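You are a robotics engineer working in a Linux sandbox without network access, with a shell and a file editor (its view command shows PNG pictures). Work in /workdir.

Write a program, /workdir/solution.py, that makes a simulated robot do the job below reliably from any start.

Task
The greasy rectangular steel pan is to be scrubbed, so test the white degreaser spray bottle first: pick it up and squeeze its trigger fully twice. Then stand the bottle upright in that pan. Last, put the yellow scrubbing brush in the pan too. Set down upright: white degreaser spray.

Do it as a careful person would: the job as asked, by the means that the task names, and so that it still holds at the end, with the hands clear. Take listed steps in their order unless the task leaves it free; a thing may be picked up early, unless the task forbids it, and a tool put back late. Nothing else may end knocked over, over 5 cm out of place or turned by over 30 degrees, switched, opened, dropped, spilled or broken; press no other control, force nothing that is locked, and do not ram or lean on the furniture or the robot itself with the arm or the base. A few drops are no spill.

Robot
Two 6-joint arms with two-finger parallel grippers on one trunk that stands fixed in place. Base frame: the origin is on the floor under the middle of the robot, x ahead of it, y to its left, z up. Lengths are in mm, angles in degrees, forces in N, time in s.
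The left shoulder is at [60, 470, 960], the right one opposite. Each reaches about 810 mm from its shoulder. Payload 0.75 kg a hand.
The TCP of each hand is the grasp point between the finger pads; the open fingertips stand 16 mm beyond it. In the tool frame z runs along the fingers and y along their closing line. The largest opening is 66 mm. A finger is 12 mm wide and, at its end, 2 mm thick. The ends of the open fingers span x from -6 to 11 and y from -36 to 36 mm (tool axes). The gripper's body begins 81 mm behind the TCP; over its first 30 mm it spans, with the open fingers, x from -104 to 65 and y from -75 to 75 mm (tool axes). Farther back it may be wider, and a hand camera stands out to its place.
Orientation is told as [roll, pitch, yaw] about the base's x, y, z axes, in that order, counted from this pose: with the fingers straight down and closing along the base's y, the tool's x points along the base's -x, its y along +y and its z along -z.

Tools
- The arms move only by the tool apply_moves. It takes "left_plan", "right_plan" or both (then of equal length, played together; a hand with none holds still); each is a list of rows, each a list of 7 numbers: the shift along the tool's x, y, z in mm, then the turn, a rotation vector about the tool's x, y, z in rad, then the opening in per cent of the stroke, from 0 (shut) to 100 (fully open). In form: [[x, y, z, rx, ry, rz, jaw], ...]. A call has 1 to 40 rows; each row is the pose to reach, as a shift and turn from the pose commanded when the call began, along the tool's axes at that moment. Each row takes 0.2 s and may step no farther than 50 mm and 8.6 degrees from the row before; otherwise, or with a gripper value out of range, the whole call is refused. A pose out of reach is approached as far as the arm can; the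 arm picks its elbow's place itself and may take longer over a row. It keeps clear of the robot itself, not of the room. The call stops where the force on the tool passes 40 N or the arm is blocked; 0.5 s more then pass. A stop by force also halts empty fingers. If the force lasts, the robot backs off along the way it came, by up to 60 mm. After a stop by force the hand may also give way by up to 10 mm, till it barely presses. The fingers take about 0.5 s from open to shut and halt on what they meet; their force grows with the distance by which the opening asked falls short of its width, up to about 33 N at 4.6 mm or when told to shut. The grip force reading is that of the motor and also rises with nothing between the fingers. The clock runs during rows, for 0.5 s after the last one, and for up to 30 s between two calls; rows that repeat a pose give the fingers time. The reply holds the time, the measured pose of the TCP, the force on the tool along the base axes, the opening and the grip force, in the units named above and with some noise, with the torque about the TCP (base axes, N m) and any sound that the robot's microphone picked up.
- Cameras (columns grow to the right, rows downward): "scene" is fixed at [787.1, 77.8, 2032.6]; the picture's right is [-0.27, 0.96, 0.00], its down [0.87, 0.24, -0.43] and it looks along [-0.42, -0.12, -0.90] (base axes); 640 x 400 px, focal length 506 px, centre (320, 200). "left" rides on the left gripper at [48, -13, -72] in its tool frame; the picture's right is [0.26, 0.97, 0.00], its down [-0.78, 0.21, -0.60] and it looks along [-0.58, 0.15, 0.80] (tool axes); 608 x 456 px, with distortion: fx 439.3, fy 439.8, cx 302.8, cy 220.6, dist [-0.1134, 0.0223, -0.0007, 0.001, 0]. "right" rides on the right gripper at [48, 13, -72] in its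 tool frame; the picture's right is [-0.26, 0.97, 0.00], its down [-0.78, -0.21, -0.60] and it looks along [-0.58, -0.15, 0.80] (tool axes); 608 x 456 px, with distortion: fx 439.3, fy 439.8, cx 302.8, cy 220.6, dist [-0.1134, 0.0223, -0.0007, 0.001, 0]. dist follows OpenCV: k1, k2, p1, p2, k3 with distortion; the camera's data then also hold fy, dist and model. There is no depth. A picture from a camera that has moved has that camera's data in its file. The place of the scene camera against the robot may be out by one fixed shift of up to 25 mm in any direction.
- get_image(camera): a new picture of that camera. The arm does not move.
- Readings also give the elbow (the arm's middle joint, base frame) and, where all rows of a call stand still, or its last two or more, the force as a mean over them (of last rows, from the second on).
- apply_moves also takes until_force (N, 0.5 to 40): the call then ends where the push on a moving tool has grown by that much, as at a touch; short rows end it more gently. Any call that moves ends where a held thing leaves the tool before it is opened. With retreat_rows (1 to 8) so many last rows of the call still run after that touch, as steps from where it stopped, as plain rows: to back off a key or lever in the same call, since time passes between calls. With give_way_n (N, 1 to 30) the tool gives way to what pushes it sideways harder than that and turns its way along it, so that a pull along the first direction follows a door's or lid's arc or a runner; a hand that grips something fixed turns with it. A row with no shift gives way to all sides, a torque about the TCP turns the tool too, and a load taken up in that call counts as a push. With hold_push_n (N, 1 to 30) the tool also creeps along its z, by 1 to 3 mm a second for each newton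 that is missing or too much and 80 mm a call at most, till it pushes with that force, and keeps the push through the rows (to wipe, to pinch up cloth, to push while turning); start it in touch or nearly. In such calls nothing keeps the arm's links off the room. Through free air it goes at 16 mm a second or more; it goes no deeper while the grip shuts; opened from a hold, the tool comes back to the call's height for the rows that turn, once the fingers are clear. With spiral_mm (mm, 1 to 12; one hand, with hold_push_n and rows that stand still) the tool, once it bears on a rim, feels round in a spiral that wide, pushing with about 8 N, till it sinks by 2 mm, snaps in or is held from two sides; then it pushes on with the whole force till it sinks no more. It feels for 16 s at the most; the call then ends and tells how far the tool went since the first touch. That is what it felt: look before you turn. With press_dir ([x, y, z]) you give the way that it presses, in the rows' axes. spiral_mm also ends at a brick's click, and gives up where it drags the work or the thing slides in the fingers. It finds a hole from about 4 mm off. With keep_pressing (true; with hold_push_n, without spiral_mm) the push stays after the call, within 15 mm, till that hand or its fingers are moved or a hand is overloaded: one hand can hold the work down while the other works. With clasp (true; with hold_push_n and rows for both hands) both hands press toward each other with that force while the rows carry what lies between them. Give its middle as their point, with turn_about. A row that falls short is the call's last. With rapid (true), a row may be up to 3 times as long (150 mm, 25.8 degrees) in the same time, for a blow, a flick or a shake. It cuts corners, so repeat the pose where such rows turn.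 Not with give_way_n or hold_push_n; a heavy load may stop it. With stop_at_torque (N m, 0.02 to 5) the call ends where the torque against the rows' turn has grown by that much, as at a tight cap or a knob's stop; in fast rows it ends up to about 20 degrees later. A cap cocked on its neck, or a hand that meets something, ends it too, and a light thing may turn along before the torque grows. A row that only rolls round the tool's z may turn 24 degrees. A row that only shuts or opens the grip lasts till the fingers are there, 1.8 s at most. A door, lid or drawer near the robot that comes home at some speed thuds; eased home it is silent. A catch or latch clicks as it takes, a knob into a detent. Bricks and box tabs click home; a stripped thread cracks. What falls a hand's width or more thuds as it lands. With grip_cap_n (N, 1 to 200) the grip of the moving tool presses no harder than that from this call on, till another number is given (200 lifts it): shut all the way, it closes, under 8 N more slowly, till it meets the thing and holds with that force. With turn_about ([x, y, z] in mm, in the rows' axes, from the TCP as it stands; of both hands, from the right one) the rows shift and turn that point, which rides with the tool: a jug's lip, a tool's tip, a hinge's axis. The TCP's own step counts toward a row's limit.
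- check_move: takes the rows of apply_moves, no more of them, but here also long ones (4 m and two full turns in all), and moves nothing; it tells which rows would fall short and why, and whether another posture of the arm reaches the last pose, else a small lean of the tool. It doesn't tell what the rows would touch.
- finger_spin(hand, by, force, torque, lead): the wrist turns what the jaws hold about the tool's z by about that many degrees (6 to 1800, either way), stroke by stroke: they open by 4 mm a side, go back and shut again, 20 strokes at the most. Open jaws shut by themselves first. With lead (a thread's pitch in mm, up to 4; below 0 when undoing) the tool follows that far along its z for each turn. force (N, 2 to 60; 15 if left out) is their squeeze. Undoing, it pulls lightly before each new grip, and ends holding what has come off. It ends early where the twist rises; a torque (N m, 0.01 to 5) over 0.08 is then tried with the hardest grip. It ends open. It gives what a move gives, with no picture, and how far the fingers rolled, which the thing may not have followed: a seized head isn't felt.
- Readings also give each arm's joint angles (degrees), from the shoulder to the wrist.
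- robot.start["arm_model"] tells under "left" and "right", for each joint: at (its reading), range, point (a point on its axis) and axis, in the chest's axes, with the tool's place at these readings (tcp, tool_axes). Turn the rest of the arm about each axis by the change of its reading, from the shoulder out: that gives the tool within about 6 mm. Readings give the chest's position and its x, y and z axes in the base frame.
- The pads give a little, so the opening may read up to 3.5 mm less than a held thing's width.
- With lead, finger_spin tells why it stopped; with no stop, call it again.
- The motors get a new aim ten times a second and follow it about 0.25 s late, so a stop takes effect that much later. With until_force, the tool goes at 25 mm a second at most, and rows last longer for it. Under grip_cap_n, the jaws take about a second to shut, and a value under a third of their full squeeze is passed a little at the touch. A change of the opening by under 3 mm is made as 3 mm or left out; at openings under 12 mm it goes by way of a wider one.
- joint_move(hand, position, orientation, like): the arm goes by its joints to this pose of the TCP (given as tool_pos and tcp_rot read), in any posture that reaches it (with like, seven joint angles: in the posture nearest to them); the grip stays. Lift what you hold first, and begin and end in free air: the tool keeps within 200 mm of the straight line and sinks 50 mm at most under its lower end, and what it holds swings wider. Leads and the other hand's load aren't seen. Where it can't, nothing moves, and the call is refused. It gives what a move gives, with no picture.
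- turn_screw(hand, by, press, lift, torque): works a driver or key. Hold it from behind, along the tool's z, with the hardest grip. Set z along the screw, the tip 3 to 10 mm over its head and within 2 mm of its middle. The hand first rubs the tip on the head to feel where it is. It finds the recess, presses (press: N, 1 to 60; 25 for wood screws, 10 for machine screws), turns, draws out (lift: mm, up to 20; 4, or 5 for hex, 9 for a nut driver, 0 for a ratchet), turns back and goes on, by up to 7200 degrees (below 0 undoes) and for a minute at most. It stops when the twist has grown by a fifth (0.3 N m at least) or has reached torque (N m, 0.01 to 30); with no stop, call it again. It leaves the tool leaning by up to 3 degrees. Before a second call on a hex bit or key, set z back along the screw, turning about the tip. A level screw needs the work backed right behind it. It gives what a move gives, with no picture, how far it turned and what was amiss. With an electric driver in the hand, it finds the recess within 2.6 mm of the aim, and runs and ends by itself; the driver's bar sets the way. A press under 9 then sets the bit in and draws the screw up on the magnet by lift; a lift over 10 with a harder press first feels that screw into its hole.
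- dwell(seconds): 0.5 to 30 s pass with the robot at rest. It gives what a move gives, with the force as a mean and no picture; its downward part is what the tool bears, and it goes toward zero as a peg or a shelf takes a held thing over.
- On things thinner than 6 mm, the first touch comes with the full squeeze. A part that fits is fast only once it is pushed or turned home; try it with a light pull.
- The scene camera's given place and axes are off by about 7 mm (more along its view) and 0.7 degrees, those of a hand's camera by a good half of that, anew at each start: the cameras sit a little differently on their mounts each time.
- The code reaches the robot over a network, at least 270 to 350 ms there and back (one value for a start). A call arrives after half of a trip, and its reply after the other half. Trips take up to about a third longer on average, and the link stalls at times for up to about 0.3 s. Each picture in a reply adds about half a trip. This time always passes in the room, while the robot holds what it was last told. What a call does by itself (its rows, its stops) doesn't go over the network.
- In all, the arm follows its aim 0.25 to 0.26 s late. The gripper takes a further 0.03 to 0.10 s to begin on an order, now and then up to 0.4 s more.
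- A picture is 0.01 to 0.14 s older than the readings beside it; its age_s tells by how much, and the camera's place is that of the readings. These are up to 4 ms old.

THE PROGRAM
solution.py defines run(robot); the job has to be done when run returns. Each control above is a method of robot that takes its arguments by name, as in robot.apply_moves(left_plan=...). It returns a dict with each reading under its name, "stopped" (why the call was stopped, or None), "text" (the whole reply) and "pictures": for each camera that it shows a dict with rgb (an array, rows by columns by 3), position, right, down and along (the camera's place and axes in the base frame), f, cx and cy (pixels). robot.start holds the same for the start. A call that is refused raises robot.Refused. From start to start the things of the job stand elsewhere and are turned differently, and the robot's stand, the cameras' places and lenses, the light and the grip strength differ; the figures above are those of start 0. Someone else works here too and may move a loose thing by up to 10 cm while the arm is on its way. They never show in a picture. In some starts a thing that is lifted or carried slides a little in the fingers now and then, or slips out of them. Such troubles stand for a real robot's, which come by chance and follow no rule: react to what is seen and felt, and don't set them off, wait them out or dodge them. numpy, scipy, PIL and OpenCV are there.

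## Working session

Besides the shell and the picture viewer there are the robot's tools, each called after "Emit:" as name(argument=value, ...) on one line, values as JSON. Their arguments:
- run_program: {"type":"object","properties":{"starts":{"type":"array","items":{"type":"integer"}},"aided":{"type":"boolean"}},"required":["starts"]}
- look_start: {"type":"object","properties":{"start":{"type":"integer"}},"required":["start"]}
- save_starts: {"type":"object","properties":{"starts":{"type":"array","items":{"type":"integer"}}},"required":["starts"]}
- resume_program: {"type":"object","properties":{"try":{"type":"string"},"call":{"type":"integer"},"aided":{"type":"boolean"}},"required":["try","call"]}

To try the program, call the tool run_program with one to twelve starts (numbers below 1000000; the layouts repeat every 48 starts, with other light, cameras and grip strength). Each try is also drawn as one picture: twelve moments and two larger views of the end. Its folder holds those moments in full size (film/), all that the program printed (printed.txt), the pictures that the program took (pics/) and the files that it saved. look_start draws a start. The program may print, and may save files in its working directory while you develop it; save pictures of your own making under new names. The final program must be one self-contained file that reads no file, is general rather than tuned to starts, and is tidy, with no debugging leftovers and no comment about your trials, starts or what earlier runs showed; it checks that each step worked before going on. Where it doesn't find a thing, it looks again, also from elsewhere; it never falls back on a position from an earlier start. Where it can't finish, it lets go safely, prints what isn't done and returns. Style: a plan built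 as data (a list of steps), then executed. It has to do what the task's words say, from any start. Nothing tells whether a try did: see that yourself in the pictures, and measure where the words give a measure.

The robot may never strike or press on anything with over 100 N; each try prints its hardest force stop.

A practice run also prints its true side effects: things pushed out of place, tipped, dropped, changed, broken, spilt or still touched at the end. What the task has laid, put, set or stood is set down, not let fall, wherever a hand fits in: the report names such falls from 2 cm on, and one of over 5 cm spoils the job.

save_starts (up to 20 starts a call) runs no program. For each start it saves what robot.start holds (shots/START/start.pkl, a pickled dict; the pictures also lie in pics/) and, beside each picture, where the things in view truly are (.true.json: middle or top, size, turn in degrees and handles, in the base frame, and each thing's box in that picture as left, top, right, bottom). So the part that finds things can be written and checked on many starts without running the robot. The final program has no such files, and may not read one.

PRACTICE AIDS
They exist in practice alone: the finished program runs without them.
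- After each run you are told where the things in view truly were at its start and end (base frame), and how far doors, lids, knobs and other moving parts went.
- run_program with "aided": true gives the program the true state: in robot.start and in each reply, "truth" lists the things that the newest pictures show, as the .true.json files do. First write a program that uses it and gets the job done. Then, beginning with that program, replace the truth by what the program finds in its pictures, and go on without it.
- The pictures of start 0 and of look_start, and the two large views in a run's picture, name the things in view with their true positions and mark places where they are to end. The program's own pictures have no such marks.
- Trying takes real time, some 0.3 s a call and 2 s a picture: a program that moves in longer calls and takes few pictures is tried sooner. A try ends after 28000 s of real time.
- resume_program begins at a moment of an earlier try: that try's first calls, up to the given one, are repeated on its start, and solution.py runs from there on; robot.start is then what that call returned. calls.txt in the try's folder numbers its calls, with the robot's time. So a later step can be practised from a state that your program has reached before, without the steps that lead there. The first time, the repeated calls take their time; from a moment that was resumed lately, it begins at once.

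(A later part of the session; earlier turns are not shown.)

```bash
cd /workdir/dev; wc -l src/*.py; cat src/a_geom.py src/b_kin.py src/c_shapes.py
```

```text
  109 src/a_geom.py
   66 src/b_kin.py
   94 src/c_shapes.py
  284 src/d_vision.py
  138 src/e_space.py
  159 src/f_robot.py
  110 src/g_room.py
  260 src/h_plans.py
 1220 total
import itertools
import warnings
from dataclasses import dataclass
from functools import cache, cached_property

import cv2
import numpy as np
from scipy.spatial.transform import Rotation


class Setback(Exception):
    """A step did not work; the plan is taken up again at the first thing that is still undone."""


# ---------------------------------------------------------------- geometry
# A pose is a 4 x 4 matrix in the base frame; lengths in mm, angles in degrees.

UP = np.array([0.0, 0.0, 1.0])


def spin(axis, degrees):
    c, s = np.cos(np.radians(degrees)), np.sin(np.radians(degrees))
    i, j = {"x": (1, 2), "y": (2, 0), "z": (0, 1)}[axis]
    matrix = np.eye(3)
    matrix[i, i], matrix[i, j], matrix[j, i], matrix[j, j] = c, -s, s, c
    return matrix


def pose_of(place=(0, 0, 0), axes=None):
    pose = np.eye(4)
    pose[:3, 3] = place
    if axes is not None:
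        pose[:3, :3] = axes
    return pose


def standing(x, y, z, yaw):
    return pose_of((x, y, z), spin("z", yaw))


def inverse(pose):
    return pose_of(-pose[:3, :3].T @ pose[:3, 3], pose[:3, :3].T)


def apply(pose, points):
    return np.asarray(points, float) @ pose[:3, :3].T + pose[:3, 3]


def shifted(pose, by):
    return pose_of(pose[:3, 3] + by, pose[:3, :3])


def turned(pose, axes, about):
    """The pose turned by a base-frame rotation about a base-frame point."""
    return pose_of(about + axes @ (pose[:3, 3] - about), axes @ pose[:3, :3])


def backed(pose, distance):
    """A tool pose drawn back along its fingers."""
    return shifted(pose, -distance * pose[:3, 2])


def turn_vector(axes):
    return Rotation.from_matrix(axes).as_rotvec()


def turn_matrix(vector):
    return Rotation.from_rotvec(vector).as_matrix()


def angle_between(a, b):
    return np.degrees(np.linalg.norm(turn_vector(a[:3, :3].T @ b[:3, :3])))


def distance(a, b):
    return np.linalg.norm(a[:3, 3] - b[:3, 3])


def blend(a, b, share):
    turn = turn_matrix(share * turn_vector(a[:3, :3].T @ b[:3, :3]))
    return pose_of((1 - share) * a[:3, 3] + share * b[:3, 3], a[:3, :3] @ turn)


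def wrap(degrees):
    return (degrees + 180) % 360 - 180


def heading(vector):
    return np.degrees(np.arctan2(vector[1], vector[0]))


def yaw_of(pose):
    return heading(pose[:3, 0])


def tilt_of(pose):
    return np.degrees(np.arccos(np.clip(pose[2, 2], -1, 1)))


def unit(vector):
    return vector / (np.linalg.norm(vector, axis=-1, keepdims=True) + 1e-9)


def righting(axis):
    """The smallest rotation that makes a direction vertical."""
    pivot = np.cross(axis, UP)
    return turn_matrix(unit(pivot) * np.arctan2(np.linalg.norm(pivot), axis[2]))


# ---------------------------------------------------------------- arm kinematics
# A posture is the six moving joints: waist, shoulder, elbow, forearm roll, wrist bend, hand roll.

SIDE = {"left": 1.0, "right": -1.0}
OTHER = {"left": "right", "right": "left"}
UPPER_ARM, UPPER_ARM_BEND, FOREARM, HAND = 305.9, 11.3, 300.0, 200.0
JOINT_LOW = np.array([-175, -104, 2, -175, -105, -175])
JOINT_HIGH = np.array([175, 70, 178, 175, 126, 175])
PARKED = np.array([-40.0, -42, 100, 0, 95, 0])
FINGERS_DOWN = np.diag([-1.0, 1.0, -1.0])
FINGERS_LEVEL = spin("y", -90) @ FINGERS_DOWN


def shoulder(hand):
    return np.array([60.0, 470.0 * SIDE[hand], 960.0])


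def tool_pose(place, bearing, dip, roll=0.0):
    """Fingers pointing along `bearing`, `dip` degrees below level; the camera is underneath."""
    return pose_of(place, spin("z", bearing) @ spin("y", dip) @ FINGERS_LEVEL @ spin("z", roll))


def forward(hand, posture):
    """The tool's pose, the elbow and the wrist in a posture."""
    sense = -SIDE[hand]
    waist = spin("z", sense * posture[0])
    elbow = shoulder(hand) + UPPER_ARM * (waist @ spin("y", posture[1] + UPPER_ARM_BEND))[:, 2]
    forearm = waist @ spin("y", posture[1] + posture[2] - 90)
    wrist = elbow + FOREARM * forearm[:, 0]
    axes = forearm @ spin("x", sense * posture[3]) @ spin("y", posture[4]) @ spin("x", sense * posture[5])
    axes = axes @ FINGERS_LEVEL
    return pose_of(wrist + HAND * axes[:, 2], axes), elbow, wrist


def stretch(hand, pose):
    """How far the wrist is from the shoulder when the tool has this pose."""
    return np.linalg.norm(pose[:3, 3] - HAND * pose[:3, 2] - shoulder(hand))


def postures(hand, pose, margin=3.0):
    """The elbow-up postures that reach a pose, `margin` degrees inside the joints' limits."""
    wrist = pose[:3, 3] - HAND * pose[:3, 2] - shoulder(hand)
    span = np.linalg.norm(wrist)
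    if not 100 < span < UPPER_ARM + FOREARM - 2:
        return []
    bearing, rise = heading(wrist), np.degrees(np.arcsin(wrist[2] / span))
    at_shoulder = np.degrees(np.arccos((UPPER_ARM ** 2 + span ** 2 - FOREARM ** 2) / (2 * UPPER_ARM * span)))
    at_wrist = np.degrees(np.arccos((FOREARM ** 2 + span ** 2 - UPPER_ARM ** 2) / (2 * FOREARM * span)))
    lean, dip = 90 - rise - at_shoulder - UPPER_ARM_BEND, at_wrist - rise
    rest = (spin("z", bearing) @ spin("y", dip)).T @ pose[:3, :3] @ FINGERS_LEVEL.T
    sense, found = -SIDE[hand], []
    for s in (1, -1):
        posture = np.array([sense * bearing, lean, dip + 90 - lean,
                            sense * heading((-s * rest[2, 0], s * rest[1, 0])),
                            s * np.degrees(np.arccos(np.clip(rest[0, 0], -1, 1))),
                            sense * heading((s * rest[0, 2], s * rest[0, 1]))])
        if (posture >= JOINT_LOW + margin).all() and (posture <= JOINT_HIGH - margin).all():
            found.append(posture)
    return found


def nearest_posture(hand, pose, like):
    return min(postures(hand, pose), key=lambda p: np.abs(p - like).sum(), default=None)



# ---------------------------------------------------------------- shapes
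# A shape is a list of convex parts, each given by its corner points. A thing's origin is
# the middle of its foot; x runs toward the bottle's nozzle or along the brush or the pan.

COUNTER = 855.0
BOTTLE_RADIUS, BOTTLE_HEIGHT = 42.0, 310.0
PAN_HEIGHT, PAN_FLOOR = 100.0, 4.0
PAN_OUTSIDE, PAN_MOUTH, PAN_BOTTOM = np.array([[162.5, 132.5], [147.5, 117.5], [135.0, 105.0]])
BRUSH_HALF, BRUSH_HEIGHT = np.array([82.0, 32.0]), 84.0


def lathe(*rings):
    angles = np.linspace(0, 2 * np.pi, 28, endpoint=False)
    return np.array([(r * np.cos(a), r * np.sin(a), z) for z, r in rings for a in angles])


def plate(half_width, *corners):
    """An x-z polygon, thickened along y."""
    return np.array([(x, y, z) for x, z in corners for y in (-half_width, half_width)], float)


def slab(heights, *corners):
    """An x-y polygon, mirrored in y and thickened along z."""
    return np.array([(x, s * y, z) for x, y in corners for s in (-1, 1) for z in heights], float)


def tube(half_width, half_depth, *path):
    """An oval tube along an x-z path, as one part for each stretch."""
    path = np.array(path, float)
    across = unit(np.gradient(path, axis=0))[:, ::-1] * (-1, 1)
    angles = np.linspace(0, 2 * np.pi, 12, endpoint=False)
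    rings = [[(x + half_depth * np.cos(a) * u, half_width * np.sin(a), z + half_depth * np.cos(a) * v)
              for a in angles] for (x, z), (u, v) in zip(path, across)]
    return [np.array(a + b) for a, b in zip(rings, rings[1:])]


def rounded_rectangle(half, radius, z):
    angles = np.radians([0, 22.5, 45, 67.5, 90])
    return np.array([(sx * (half[0] - radius + radius * np.cos(a)),
                      sy * (half[1] - radius + radius * np.sin(a)), z)
                     for sx in (-1, 1) for sy in (-1, 1) for a in angles])


BOTTLE_BODY = [
    lathe((0, 39), (4, 42), (50, 42), (95, 42), (138, 42), (146, 41.5), (152, 38.8), (191, 20)),
    lathe((191, 20), (215, 16.1)),
    lathe((215, 16.1), (236.6, 19.1), (240.6, 18.5), (252.5, 12.6)),
    lathe((252.5, 16.4), (272, 16.4)),
]
BOTTLE_HEAD = [
    plate(10.2, (-13.3, 272), (11.8, 272), (15.8, 292), (-20.1, 288.5)),
    plate(10.4, (-34.8, 291), (-19, 287.7), (41.6, 294.7), (41, 307), (39, 310), (-22.5, 308.4),
          (-28.8, 305.7), (-32.5, 299.3)),
    plate(7.2, (41, 295.7), (54.7, 295.7), (54.7, 308.8), (41, 308.8)),
    plate(5.3, (27, 289), (36.1, 288.4), (42.2, 264.5), (34.2, 262.5)),
    plate(5.3, (42.2, 264.5), (34.2, 262.5), (50.7, 237.1), (55.2, 239.6)),
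]
BRUSH_PARTS = [
    slab((25.5, 32.5), (-81, 16), (-74, 24), (0, 29.2), (41.6, 31.6), (57, 26.8), (74.5, 12.5), (82, 4)),
    *tube(13.7, 8.5, (-61.5, 32), (-66.5, 58), (-62, 68.5), (-51, 75.5), (0, 75.5), (36.5, 75), (48, 67.6),
          (53, 56.5), (59, 32)),
]


@dataclass(frozen=True, eq=False)
class Look:
    """How a thing shows in a picture."""
    parts: list
    colour: str         # its entry in View.channel
    reverse: float      # worth of an edge whose contrast runs the wrong way
    middle: tuple       # the point that it is turned about in a fit
    inside: list        # points that show its colour


BOTTLE = Look(BOTTLE_BODY + BOTTLE_HEAD, "white", 0.7, (0, 0, 240),
              [(0, 0, z) for z in (30, 70, 150, 180, 210, 240, 300)])
PLAIN_BOTTLE = Look(BOTTLE_BODY, "white", 0.5, (0, 0, 130), BOTTLE.inside)
BRUSH = Look(BRUSH_PARTS, "yellow", 0.0, (0, 0, 60),
             [(x, 0, z) for x in (-45, -15, 15, 45) for z in (35, 75)])
PAN = Look([rounded_rectangle(PAN_MOUTH, 22, PAN_HEIGHT)], "brown", 0.0, (0, 0, PAN_HEIGHT),
           [(x, y, PAN_HEIGHT) for x in (-100, -35, 35, 100) for y in (-70, 0, 70)])


def finger_parts(opening):
    """Both fingers in the tool's frame."""
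    sections = ((16.6, -2.3, 7.7, 0, 1.6), (-45, -22.6, 21, 5.3, 26))
    return [np.array([(x, side * (opening / 2 + y), z) for z, low, high, inner, outer in sections
                      for x in (low, high) for y in (inner, outer)]) for side in (-1, 1)]


FULL_OPENING = 66.0
FINGERS = Look(finger_parts(FULL_OPENING), "black", 0.0, (0, 0, 16), [(0, -37, 8), (0, 37, 8)])
```

```bash
cd /workdir/dev; cat src/d_vision.py
```

```text
# ---------------------------------------------------------------- vision
# A thing is found by laying its shape's outline over the edges of a picture: a search over
# places and turns first, then a least-squares fit of the pose.

DIRECTIONS = 16
UNSEEN = 0.3


@dataclass
class Sighting:
    pose: np.ndarray
    score: float        # how well the outline lies on edges, 0 to 1
    seen: float         # share of the outline that is in view
    colour: float       # how well the inside has the thing's colour, 0 to 1

    @property
    def worth(self):
        return self.seen * self.score + (1 - self.seen) * 0.5 + 0.3 * (self.colour - 1)


def sample(image, pixels):
    grid = np.asarray(pixels, np.float32).reshape(len(pixels), -1, 2)
    values = cv2.remap(image, grid, None, cv2.INTER_LINEAR, borderMode=cv2.BORDER_CONSTANT)
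    return values.reshape(np.shape(pixels)[:-1] + image.shape[2:])


class View:
    """A picture, freed of distortion and colour cast, with its camera."""

    def __init__(self, picture, camera=None):
        rgb = np.asarray(picture["rgb"], np.float32)
        self.f, self.centre = picture["f"], np.array([picture["cx"], picture["cy"]], float)
        self.camera = self.camera_of(picture) if camera is None else camera
        self.open = np.ones(rgb.shape[:2], np.float32)
        if picture.get("dist") is not None:
            lens = np.array([[self.f, 0, self.centre[0]], [0, picture.get("fy", self.f), self.centre[1]], [0, 0, 1]])
            self.centre = self.centre + 20
            ideal = np.array([[self.f, 0, self.centre[0]], [0, self.f, self.centre[1]], [0, 0, 1]])
            maps = cv2.initUndistortRectifyMap(lens, np.asarray(picture["dist"], float), None, ideal,
                                               (rgb.shape[1] + 40, rgb.shape[0] + 40), cv2.CV_32FC1)
            rgb = cv2.remap(rgb, *maps, cv2.INTER_LINEAR, borderMode=cv2.BORDER_REPLICATE)
            self.open = cv2.remap(self.open, *maps, cv2.INTER_NEAREST)
        self.open = cv2.erode(self.open, np.ones((5, 5)), borderValue=0)
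        some = rgb[::4, ::4].reshape(-1, 3)
        high, low = some.max(1), some.min(1)
        grey = some[(high > 70) & (high < 245) & (high - low < 0.33 * high)]
        if len(grey) > 200:
            rgb = rgb / np.median(grey / grey.mean(1, keepdims=True), axis=0).astype(np.float32)
        self.rgb = rgb
        self.channels = {}

    @staticmethod
    def camera_of(picture):
        axes = np.stack([picture[name] for name in ("right", "down", "along")], axis=1)
        return pose_of(picture["position"], Rotation.from_matrix(axes).as_matrix())

    def project(self, points):
        local = apply(inverse(self.camera), points)
        return self.centre + self.f * local[..., :2] / np.maximum(local[..., 2:], 1.0)

    def ray(self, pixel):
        return self.camera[:3, :3] @ np.append((pixel - self.centre) / self.f, 1.0)

    def at_height(self, pixel, z):
        ray = self.ray(pixel)
        return self.camera[:3, 3] + ray * (z - self.camera[2, 3]) / ray[2]

    def hulls(self, parts, pose):
        """For each part in front of the camera: the corners on its outline, and their pixels."""
        to_camera = inverse(self.camera) @ pose
        for part in parts:
            local = apply(to_camera, part)
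            ahead = local[:, 2] > 0.3 * np.hypot(local[:, 0], local[:, 1]) + 5
            if ahead.sum() >= 3:
                pixels = self.centre + self.f * local[ahead, :2] / local[ahead, 2:]
                order = cv2.convexHull(pixels.astype(np.float32), returnPoints=False)[:, 0]
                if len(order) >= 3:
                    yield part[ahead][order], pixels[order]

    def hide(self, parts, pose, margin):
        """Leaves what lies behind these parts out of all fits."""
        for _, pixels in self.hulls(parts, pose):
            corners = np.round(pixels).astype(np.int32)
            cv2.fillConvexPoly(self.open, corners, 0.0)
            cv2.polylines(self.open, [corners], True, 0.0, 2 * margin)

    def outline(self, parts, pose, count):
        """About `count` points on the outline: in the thing's frame, as pixels, and their normals."""
        hulls = list(self.hulls(parts, pose))
        if not hulls:
            return np.zeros((0, 3)), np.zeros((0, 2)), np.zeros((0, 2))
        sides = [np.roll(pixels, -1, axis=0) - pixels for _, pixels in hulls]
        corners, starts = (np.concatenate(x) for x in zip(*hulls))
        ends = np.concatenate([np.roll(c, -1, axis=0) for c, _ in hulls])
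        first = np.cumsum([0] + [len(s) for s in sides[:-1]])
        sides = np.concatenate(sides)
        normals = unit(sides[:, ::-1] * (1, -1))
        away = np.linalg.norm(starts + sides / 2 - self.centre, axis=1) / self.f
        lengths = np.linalg.norm(sides, axis=1) * (away < 2) + 1e-6
        reached = np.cumsum(lengths)
        count = int(count * (2 if len(hulls) > 1 else 1))
        marks = (np.arange(count) + 0.5) * reached[-1] / count
        side = np.searchsorted(reached, marks)
        share = 1 - ((reached[side] - marks) / lengths[side])[:, None]
        points = corners[side] + share * (ends[side] - corners[side])
        pixels = self.project(apply(pose, points))
        beyond = (pixels + 1.5 * normals[side]) @ normals.T - (starts * normals).sum(1)
        free = (np.maximum.reduceat(beyond, first, axis=1) > 0).all(1)
        return points[free], pixels[free], normals[side][free]

    def channel(self, colour):
        """The gradient of a measure that is high inside such a thing, and its colour's likeness."""
        if colour not in self.channels:
            red, green, blue = cv2.split(cv2.GaussianBlur(self.rgb, (0, 0), 0.8))
            high, low = np.maximum(np.maximum(red, green), blue), np.minimum(np.minimum(red, green), blue)
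            if colour == "white":
                measure = (low + (red + green + blue) / 3) / 8
                likeness = np.clip((low - 50) / 70, 0, 1) * np.clip(2.2 - 8 * (high - low) / (high + 1), 0, 1)
            elif colour == "yellow":
                likeness = (np.minimum(red, green) - blue - 1.2 * np.maximum(abs(red - green) - 0.2 * high, 0)
                            - 2 * np.maximum(green - red, 0)) / (high + 25)
                measure, likeness = 30 * np.clip(likeness, 0.05, 0.4), np.clip(5 * likeness - 0.5, 0, 1)
            elif colour == "brown":
                measure = -14 * np.log(blue + 25)
                likeness = np.clip(8 * (np.minimum(green, red) - blue) / (high + 10), 0, 1) * (red > 1.05 * green)
            else:
                measure, likeness = -14 * np.log(high + 25), np.clip((130 - high) / 50, 0, 1)
            gradient = np.dstack([cv2.Sobel(measure, cv2.CV_32F, *order) / 8 for order in ((1, 0), (0, 1))])
            self.channels[colour] = gradient, cv2.blur(likeness.astype(np.float32), (3, 3))
        return self.channels[colour]

    @staticmethod
    def edge_worth(gradient, normals, reverse):
        """Strength and likeness (0 to 1) of an outline with these normals, given the gradients."""
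        inward = -(gradient[..., 0] * normals[..., 0] + gradient[..., 1] * normals[..., 1])
        aligned = (inward ** 2 / (gradient[..., 0] ** 2 + gradient[..., 1] ** 2 + 0.02)) ** 2
        worth = aligned * np.where(inward > 0, np.float32(1), np.float32(reverse))
        return np.abs(inward) * worth, np.tanh(np.abs(inward) / 0.7) * worth

    def search(self, look, poses, reach, stride):
        """Slides each pose's outline by up to `reach` pixels; gives (worth, pose, shift), best first."""
        gradient, likeness = self.channel(look.colour)
        steps = int(reach // stride)
        rim = 2 * steps + 2
        maps = []
        for angle in np.arange(DIRECTIONS) * 2 * np.pi / DIRECTIONS:
            worth = self.edge_worth(gradient, np.float32([np.cos(angle), np.sin(angle)]), look.reverse)[1]
            worth = cv2.dilate(cv2.blur(worth, (2, 2)), np.ones((stride + 1, stride + 1)))
            maps.append(np.where(self.open > 0, cv2.blur(worth, (stride + 1, stride + 1)), UNSEEN))
        maps.append(np.where(self.open > 0, likeness, 0.7))
        maps = [np.pad(m[::stride, ::stride], rim, constant_values=UNSEEN if i < DIRECTIONS else 0.7)
                for i, m in enumerate(maps)]
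        limit = np.array(maps[0].shape[::-1]) - steps - 1

        def slide(pixels, layers):
            total = np.zeros((2 * steps + 1, 2 * steps + 1), np.float32)
            for (u, v), layer in zip(np.clip(np.round(pixels / stride).astype(int) + rim, steps, limit), layers):
                total += maps[layer][v - steps:v + steps + 1, u - steps:u + steps + 1]
            return total / len(pixels)

        found = []
        for pose in poses:
            _, pixels, normals = self.outline(look.parts, pose, 110)
            if len(pixels):
                layers = np.round(np.arctan2(normals[:, 1], normals[:, 0]) * DIRECTIONS / (2 * np.pi)).astype(int)
                total = slide(pixels, layers % DIRECTIONS)
                total += 0.3 * slide(self.project(apply(pose, look.inside)), itertools.repeat(DIRECTIONS))
                v, u = np.unravel_index(total.argmax(), total.shape)
                found.append((total[v, u], pose, (np.array([u, v]) - steps) * stride))
        return sorted(found, key=lambda f: -f[0])

    def fit(self, look, pose, slack, reaches=(8, 5, 3, 3)):
        """Draws the pose onto the nearest edges. slack: expected error along and about x, y, z."""
        gradient, likeness = self.channel(look.colour)
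        spread = np.concatenate([slack[:3], np.radians(slack[3:])])
        moved = np.zeros(6)
        for reach in reaches:
            points, pixels, normals = self.outline(look.parts, pose, 260)
            shown = sample(self.open, pixels) > 0.99 if len(pixels) else np.zeros(0, bool)
            if shown.sum() < 12:
                return Sighting(pose, 0.0, 0.0, 0.0)
            points, pixels, normals = apply(pose, points[shown]), pixels[shown], normals[shown]
            offsets = np.linspace(-reach, reach, 4 * reach + 1)
            across = sample(gradient, pixels[:, None] + offsets[:, None] * normals[:, None])
            strength, worth = self.edge_worth(across, normals[:, None], look.reverse)
            peak = np.zeros(strength.shape, bool)
            peak[:, 1:-1] = (strength[:, 1:-1] >= strength[:, :-2]) & (strength[:, 1:-1] > strength[:, 2:])
            best = (peak * worth * strength ** 0.3 * np.exp(-(offsets / reach) ** 2)).argmax(1)
            rows = np.arange(len(best))
            gaps, trust = offsets[best], (worth * peak)[rows, best]
            middle = apply(pose, look.middle)
            nudges = [np.broadcast_to(e, points.shape) for e in np.eye(3)]
            nudges += [np.cross(e, points - middle) for e in np.eye(3)]
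            slopes = np.stack([((self.project(points + 1e-3 * n) - pixels) * normals).sum(1) / 1e-3
                               for n in nudges], axis=1)
            step = np.zeros(6)
            for width in np.linspace(0.6 * reach, 0.25 * reach, 5):
                weights = 0.1 * trust / (1 + ((gaps - slopes @ step) / width) ** 2) ** 2
                step = np.linalg.solve(slopes.T @ (weights[:, None] * slopes) + np.diag(spread ** -2.0),
                                       slopes.T @ (weights * gaps) - moved / spread ** 2)
            moved += step
            pose = shifted(turned(pose, turn_matrix(step[3:]), middle), step[:3])
        near = np.abs(offsets - (slopes @ step)[:, None]) <= 1.3
        inside = self.project(apply(pose, look.inside))
        clear = sample(self.open, inside) > 0.99
        colour = sample(likeness, inside[clear]).mean() if clear.any() else 0.7
        return Sighting(pose, float((worth * near * peak).max(1).mean()), float(shown.mean()), float(colour))


def slid_on_level(view, look, pose, shift):
    """The pose moved on its level so that it shows `shift` pixels away."""
    middle = apply(pose, look.middle)
    return shifted(pose, view.at_height(view.project(middle) + shift, middle[2]) - middle)


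def best_of(sightings):
    return max(sightings, key=lambda s: s.worth, default=None)


WORK_AREA = np.array([[200.0, -600.0], [800.0, 500.0]])
ON_LEVEL = np.array([30, 30, 25, 0.3, 0.3, 20.0])


def colour_patches(view, look, z, least_area):
    """Middles, on the level z, of the larger patches of a thing's colour in the work area."""
    mask = cv2.morphologyEx((view.channel(look.colour)[1] > 0.5).astype(np.uint8), cv2.MORPH_OPEN, np.ones((3, 3)))
    _, _, stats, middles = cv2.connectedComponentsWithStats(mask)
    scale = (view.camera[2, 3] - z) / view.f
    places = [view.at_height(middle, z) for middle, stat in zip(middles[1:], stats[1:])
              if stat[cv2.CC_STAT_AREA] * scale ** 2 > least_area]
    return [p for p in places if (p[:2] > WORK_AREA[0]).all() and (p[:2] < WORK_AREA[1]).all()]


def find_among(view, look, poses, reach, tries):
    found = view.search(look, poses, reach, 2)[:tries]
    return best_of(view.fit(look, slid_on_level(view, look, pose, shift), ON_LEVEL, (5, 3, 3))
                   for _, pose, shift in found)


def area_cells(size):
    return [(x, y) for x in np.arange(WORK_AREA[0, 0] + size / 2, WORK_AREA[1, 0], size)
            for y in np.arange(WORK_AREA[0, 1] + size / 2, WORK_AREA[1, 1], size)]


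def find_pan(view):
    poses = [standing(x, y, COUNTER, yaw) for x, y in area_cells(200) for yaw in range(0, 180, 8)]
    return find_among(view, PAN, poses, 56, 6)


def find_brush(view):
    poses = [standing(x, y, COUNTER, yaw) for x, y, _ in colour_patches(view, BRUSH, COUNTER + 55, 1200)
             for yaw in range(0, 360, 10)]
    return find_among(view, BRUSH, poses, 24, 8)


def find_bottle(view):
    bodies = view.search(PLAIN_BOTTLE, [standing(x, y, COUNTER, 0) for x, y in area_cells(100)], 28, 2)
    places = []
    for _, pose, shift in bodies:
        pose = slid_on_level(view, PLAIN_BOTTLE, pose, shift)
        if len(places) < 5 and all(distance(pose, other) > 25 for other in places):
            places.append(pose)
    poses = [place @ standing(0, 0, 0, yaw) for place in places for yaw in range(0, 360, 10)]
    return find_among(view, BOTTLE, poses, 8, 12)


def find_near(view, look, expected, yaws, slack, tilts=(0,)):
    """Looks in a hand camera's picture for a thing within about `slack` mm of where it is expected."""
    middle = apply(expected, look.middle)
    sight = middle - view.camera[:3, 3]
    span = np.linalg.norm(sight)
    depths = np.linspace(-slack, slack, 2 * int(round(slack / span / 0.07)) + 1) if slack > 0.035 * span else [0]
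    poses = [shifted(turned(expected @ standing(0, 0, 0, yaw), turn_matrix(np.radians(tilt) * unit(sight)), middle),
                     depth * unit(sight)) for yaw in yaws for depth in depths for tilt in tilts]
    sightings = []
    for _, pose, shift in view.search(look, poses, min(view.f * (slack / span + 0.09), 200), 4)[:8]:
        middle = apply(pose, look.middle)
        depth = apply(inverse(view.camera), middle)[2]
        place = view.camera[:3, 3] + depth * view.ray(view.project(middle) + shift)
        sightings.append(view.fit(look, shifted(pose, place - middle), np.array([15, 15, 15, 4, 4, 15.0]),
                                  (12, 8, 5, 3, 3)))
    return best_of(sightings)
```

```bash
cd /workdir/dev; cat src/e_space.py src/f_robot.py
```

```text
# ---------------------------------------------------------------- clearance
# A solid is a list of boxes (low corner, high corner, radius added all round). What moves is
# checked as a cloud of points against such boxes.

BOTTLE_SOLID = [((0, 0, 10), (0, 0, 140), BOTTLE_RADIUS), ((0, 0, 140), (0, 0, 265), 19),
                ((-35, -10, 272), (55, 10, BOTTLE_HEIGHT), 0), ((30, -5, 237), (55, 5, 290), 0)]
BRUSH_SOLID = [((-62, -12, 0), (62, 12, 15), 20), ((-62, -5, 33), (55, 5, BRUSH_HEIGHT - 9), 9)]
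PAN_SOLID = [box for low, high, inside in ((0, 50, PAN_BOTTOM + 3), (50, PAN_HEIGHT, PAN_MOUTH - 3))
             for s in (-1, 1) for box in (
                 ((s * inside[0], -PAN_OUTSIDE[1], low), (s * PAN_OUTSIDE[0], PAN_OUTSIDE[1], high), 0),
                 ((-PAN_OUTSIDE[0], s * inside[1], low), (PAN_OUTSIDE[0], s * PAN_OUTSIDE[1], high), 0))]
SOLID = {"bottle": BOTTLE_SOLID, "brush": BRUSH_SOLID, "pan": PAN_SOLID}
LOOK = {"bottle": BOTTLE, "brush": BRUSH, "pan": PAN}
GRIPPER_SOLID = [((-38, -77, -110), (25, 77, -70), 0), ((-118, -25, -150), (-38, 25, -88), 0),
                 ((25, -32, -105), (68, 32, -68), 0), ((-42, -42, -215), (38, 42, -110), 0)]
LINK_RADIUS = 45.0


def finger_solid(opening):
    return [((-half, side * opening / 2, back), (half, side * (opening / 2 + thick), front), 0) for side in (-1, 1)
            for back, front, half, thick in ((-8, 16, 9, 8), (-38, -8, 18, 20), (-70, -38, 27, 30))]


def corners_of(low, high, radius=0):
    low, high = np.minimum(low, high) - radius, np.maximum(low, high) + radius
    return np.array(list(itertools.product(*zip(low, high))), float)


def cloud_of(solid, spacing=32):
    """Points along the edges of a solid's boxes."""
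    points = []
    for low, high, _ in solid:
        marks = [np.linspace(a, b, int(abs(b - a) // spacing) + 2) for a, b in zip(low, high)]
        points += [p for p in itertools.product(*marks) if sum(v in ends for v, *ends in zip(p, low, high)) >= 2]
    return np.array(points, float)


HAND_CLOUD = cloud_of(GRIPPER_SOLID + finger_solid(FULL_OPENING))
CLOUD = {"bottle": np.concatenate([lathe((0, 42), (50, 42), (100, 42), (146, 42), (191, 20))[::2], *BOTTLE_HEAD]),
         "brush": slab((0, 16, 33), (-81, 16), (-74, 24), (-40, 27), (0, 29), (42, 32), (70, 17), (82, 4))}


def link_pose(start, end):
    """A frame at `start` whose x runs to `end`."""
    along = end - start
    rise = np.degrees(np.arctan2(along[2], np.hypot(*along[:2])))
    return pose_of(start, spin("z", heading(along)) @ spin("y", -rise))


def arm_solids(hand, posture, opening):
    """An arm as a list of (solid, pose)."""
    tool, elbow, wrist = forward(hand, posture)
    return [(GRIPPER_SOLID + finger_solid(opening), tool),
            ([((0, 0, 0), (FOREARM, 0, 0), LINK_RADIUS)], link_pose(elbow, wrist)),
            ([((0, 0, 0), (UPPER_ARM, 0, 0), LINK_RADIUS)], link_pose(shoulder(hand), elbow))]


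class Obstacles:
    def __init__(self, solids):
        boxes = [(pose, np.array(low, float), np.array(high, float), radius)
                 for solid, pose in solids for low, high, radius in solid]
        self.axes = np.array([pose[:3, :3] for pose, _, _, _ in boxes])
        self.middles = np.array([apply(pose, (low + high) / 2) for pose, low, high, _ in boxes])[:, None]
        self.halves = np.array([abs(high - low) / 2 for _, low, high, _ in boxes])[:, None]
        self.radii = np.array([radius for _, _, _, radius in boxes])[:, None]

    def gaps(self, points):
        """For each point, how far it is from the nearest box; below zero inside one."""
        beyond = np.abs((points - self.middles) @ self.axes) - self.halves
        outside = np.linalg.norm(np.maximum(beyond, 0), axis=2)
        return (outside + np.minimum(beyond.max(2), 0) - self.radii).min(0)

    def gap(self, cloud, pose):
        return self.gaps(apply(pose, cloud)).min()

    def arm_gap(self, hand, posture, cloud=HAND_CLOUD):
        tool, elbow, wrist = forward(hand, posture)
        forearm = np.linspace(elbow, wrist, 7)
        gaps = self.gaps(np.concatenate([forearm, apply(tool, cloud)]))
        return min(gaps[:7].min() - LINK_RADIUS, gaps[7:].min())


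def between(a, b, step):
    """Postures from a to b, at most `step` degrees apart."""
    return np.linspace(a, b, int(np.abs(b - a).max() // step) + 2)


def line_path(hand, start, goal):
    """The postures that take the tool straight from a posture to a pose; None if out of reach."""
    origin, path = forward(hand, start)[0], [start]
    count = int(max(distance(origin, goal) / 10, angle_between(origin, goal) / 2)) + 1
    for share in np.arange(1, count + 1) / count:
        posture = nearest_posture(hand, blend(origin, goal, share), path[-1])
        if posture is None or np.abs(posture - path[-1]).max() > 60:
            return None
        path.append(posture)
    return path


def free_route(hand, start, goal, obstacles, cloud=HAND_CLOUD):
    """Postures to swing through so that the arm keeps well clear; the roomiest way that is found."""
    ends = [obstacles.arm_gap(hand, posture, cloud) for posture in (start, goal)]
    places = [forward(hand, posture)[0][:3, 3] for posture in (start, goal)]

    def room_along(a, b):
        worst = 0.0
        for posture in between(a, b, 3):
            place = forward(hand, posture)[0][:3, 3]
            wanted = min(45, *(gap - 5 + 0.2 * np.linalg.norm(place - p) for gap, p in zip(ends, places)))
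            worst = min(worst, obstacles.arm_gap(hand, posture, cloud) - wanted)
            if worst < best[0]:
                break
        return worst

    def eased(posture, up, back):
        pose = forward(hand, posture)[0]
        return nearest_posture(hand, shifted(backed(pose, back), up * UP), posture)

    def stops_for(end):
        return [eased(end, up, back) for up, back in ((100, 0), (60, 80), (200, 60), (200, 160))]

    folded = [np.array([posture[0], *PARKED[1:]]) for posture in (start, goal)]
    leaving, arriving = stops_for(start) + folded[:1], stops_for(goal) + folded[1:]
    routes = [[]] + [[stop] for stop in arriving + leaving] + [[a, b] for a in leaving for b in arriving]
    routes += [[a, *folded, b] for a in leaving[:-1] for b in arriving[:-1]]
    best = (-np.inf, [goal])
    for stops in routes:
        if all(stop is not None for stop in stops):
            way = [start, *stops, goal]
            room = min(room_along(a, b) for a, b in zip(way, way[1:]))
            best = max(best, (room, way[1:]), key=lambda r: r[0])
            if room >= 0:
                break
    if best[0] < -35:
        raise Setback(f"the {hand} arm finds no free way")
    return best[1]


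# ---------------------------------------------------------------- robot

# A soft joint hangs below its aim by SAG times the weight on it, and trails the aim in the sense
# of its last motion by STICK plus STICK_BY_WEIGHT times that weight. Moves aim ahead by as much.
MASSES = np.array([0.3, 0.5, 0.5])      # at the elbow, the wrist and the tool, kg
LOAD = {None: 0.0, "brush": 0.05, "bottle": 0.45}
SAG = np.array([0, 2.5, 1.1, 3.0, 3.0, 0])
STICK = np.array([0.12, 0.35, 0.4, 0.2, 0.25, 0.2])
STICK_BY_WEIGHT = np.array([0, 1.2, 0.2, 0, 0, 0])


class Arm:
    def __init__(self, rig, hand):
        self.rig, self.hand = rig, hand
        self.jaw = 100.0
        self.held, self.grip = None, None       # what it holds, and the tool's pose in that thing's frame
        self.sense = np.zeros(6)                # how each joint moved last, -1 to 1
        self.lead = self.lag(self.posture)      # how far the joints' aims are ahead of them
        self.mount = None                       # the camera's pose in the tool's frame

    def reading(self, name):
        return self.rig.readings[f"{self.hand}_{name}"]

    @property
    def pose(self):
        turn = Rotation.from_euler("xyz", self.reading("tcp_rot"), degrees=True).as_matrix()
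        return pose_of(self.reading("tool_pos"), turn @ FINGERS_DOWN)

    @property
    def posture(self):
        joints = np.delete(self.reading("joint angles"), 2)
        exact = nearest_posture(self.hand, self.pose, joints)
        return exact if exact is not None and np.abs(exact - joints).max() < 3 else joints

    @property
    def opening(self):
        return self.reading("opening")

    @property
    def load_pose(self):
        return self.pose @ inverse(self.grip)

    @property
    def cloud(self):
        """Points of the hand and of what it holds, in the tool's frame."""
        if self.held is None:
            return HAND_CLOUD
        return np.concatenate([HAND_CLOUD, apply(inverse(self.grip), CLOUD[self.held])])

    def lag(self, posture):
        def energy(joints):
            tool, elbow, wrist = forward(self.hand, joints)
            return (MASSES @ (elbow[2], wrist[2], tool[2, 3]) + LOAD[self.held] * tool[2, 3]) / 1000

        level = energy(posture)
        weight = np.array([energy(posture + nudge) - level for nudge in np.degrees(1e-3) * np.eye(6)]) / 1e-3
        return SAG * weight + self.sense * (STICK + STICK_BY_WEIGHT * np.abs(weight))

    def aim_for(self, posture, coming_from):
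        """The pose to command so that the arm comes to rest in this posture."""
        self.sense = np.clip(self.sense + (posture - coming_from) / 0.15, -1, 1)
        self.lead = self.lag(posture)
        return forward(self.hand, posture + self.lead)[0]

    def follow(self, path, pace=20.0, **options):
        """Plays a path of postures smoothly, at up to `pace` mm a row; gives why it stopped, if so."""
        path = np.array(path)
        places = np.array([forward(self.hand, posture)[0][:3, 3] for posture in path])
        effort = np.maximum(np.linalg.norm(np.diff(places, axis=0), axis=1) / pace,
                            np.abs(np.diff(path, axis=0)).max(1) / min(0.4 * pace, 5))
        effort = np.concatenate([[0], np.cumsum(effort + 1e-6)])
        share = np.linspace(0, 1, int(1.3 * effort[-1]) + 3)
        marks = effort[-1] * (share - 0.3 * np.sin(2 * np.pi * share) / (2 * np.pi))
        steps = np.stack([np.interp(marks, effort, joint) for joint in path.T], axis=1)
        aims = [forward(self.hand, steps[0] + self.lead)[0]]
        early = path[0] - (path[min(2, len(path) - 1)] - path[0])
        for posture, before in zip(steps, [early, *steps]):
            aim, last = self.aim_for(posture, before), aims[-1]
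            parts = int(max(distance(last, aim) / 30, angle_between(last, aim) / 7.5)) + 1
            aims += [blend(last, aim, (k + 1) / parts) for k in range(parts)]
        aims.append(aims[-1])
        for first in range(0, len(aims) - 1, 40):
            moves = [inverse(aims[first]) @ aim for aim in aims[first + 1:first + 41]]
            rows = [[*move[:3, 3].tolist(), *turn_vector(move[:3, :3]).tolist(), self.jaw] for move in moves]
            stopped = self.rig.call("apply_moves", **{f"{self.hand}_plan": rows}, **options).get("stopped")
            if stopped:
                return stopped
        return None

    def move(self, goal, pace=20.0, **options):
        """Takes the tool straight to a pose."""
        path = line_path(self.hand, self.posture, goal)
        if path is None:
            raise Setback(f"a pose is out of the {self.hand} arm's reach")
        return self.follow(path, pace, **options)

    def swing(self, posture, splits=3):
        """Goes by the joints to a posture."""
        start, sense, lead = self.posture, self.sense, self.lead
        aim = self.aim_for(posture, start)
        with warnings.catch_warnings(action="ignore"):
            angles = Rotation.from_matrix(aim[:3, :3] @ FINGERS_DOWN).as_euler("xyz", degrees=True)
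        try:
            reply = self.rig.call("joint_move", hand=self.hand, position=aim[:3, 3].tolist(),
                                  orientation=angles.tolist(), like=np.insert(posture, 2, 0).tolist())
        except self.rig.robot.Refused as refusal:
            self.sense, self.lead = sense, lead
            if not splits:
                raise Setback(f"the {self.hand} arm can't swing there: {refusal}") from None
            self.swing((start + posture) / 2, splits - 1)
            self.swing(posture, splits - 1)
        else:
            if reply.get("stopped"):
                raise Setback(f"the {self.hand} arm was stopped: {reply['stopped']}")

    def set_jaw(self, opening, rows=2):
        """Opens or shuts the fingers (opening in mm) and gives the reply."""
        self.jaw = float(np.clip(100 * opening / FULL_OPENING, 0, 100))
        return self.rig.call("apply_moves", **{f"{self.hand}_plan": [[0, 0, 0, 0, 0, 0, self.jaw]] * rows})

    def calibrate(self, picture):
        """Finds how the camera really sits from where the open fingers show in its picture."""
        view = View(picture, inverse(self.pose) @ View.camera_of(picture))
        axes = view.camera[:3, :3]
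        _, pose, shift = view.search(FINGERS, [pose_of(d * axes[:, 2]) for d in range(-12, 13, 4)], 40, 2)[0]
        guess = shifted(pose, axes[:, :2] @ shift * 100 / view.f)
        fingers = view.fit(FINGERS, guess, np.array([8, 8, 8, 0.3, 0.3, 0.3]), (12, 8, 8, 5, 3, 3))
        self.mount = inverse(fingers.pose) @ view.camera
        return fingers.score

    def look(self):
        picture = self.rig.picture(self.hand)
        view = View(picture, self.pose @ self.mount)
        view.hide(finger_parts(self.opening), self.pose, 8)
        return view


class Rig:
    """The robot with its newest readings."""

    def __init__(self, robot):
        self.robot, self.readings = robot, dict(robot.start)
        self.arms = {hand: Arm(self, hand) for hand in SIDE}

    def call(self, name, **arguments):
        reply = getattr(self.robot, name)(**arguments)
        self.readings.update(reply)
        return reply

    def picture(self, camera):
        return self.call("get_image", camera=camera)["pictures"][camera]

    def other(self, arm):
        return self.arms[OTHER[arm.hand]]

    def holding(self, name):
        return next((arm for arm in self.arms.values() if arm.held == name), None)
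```

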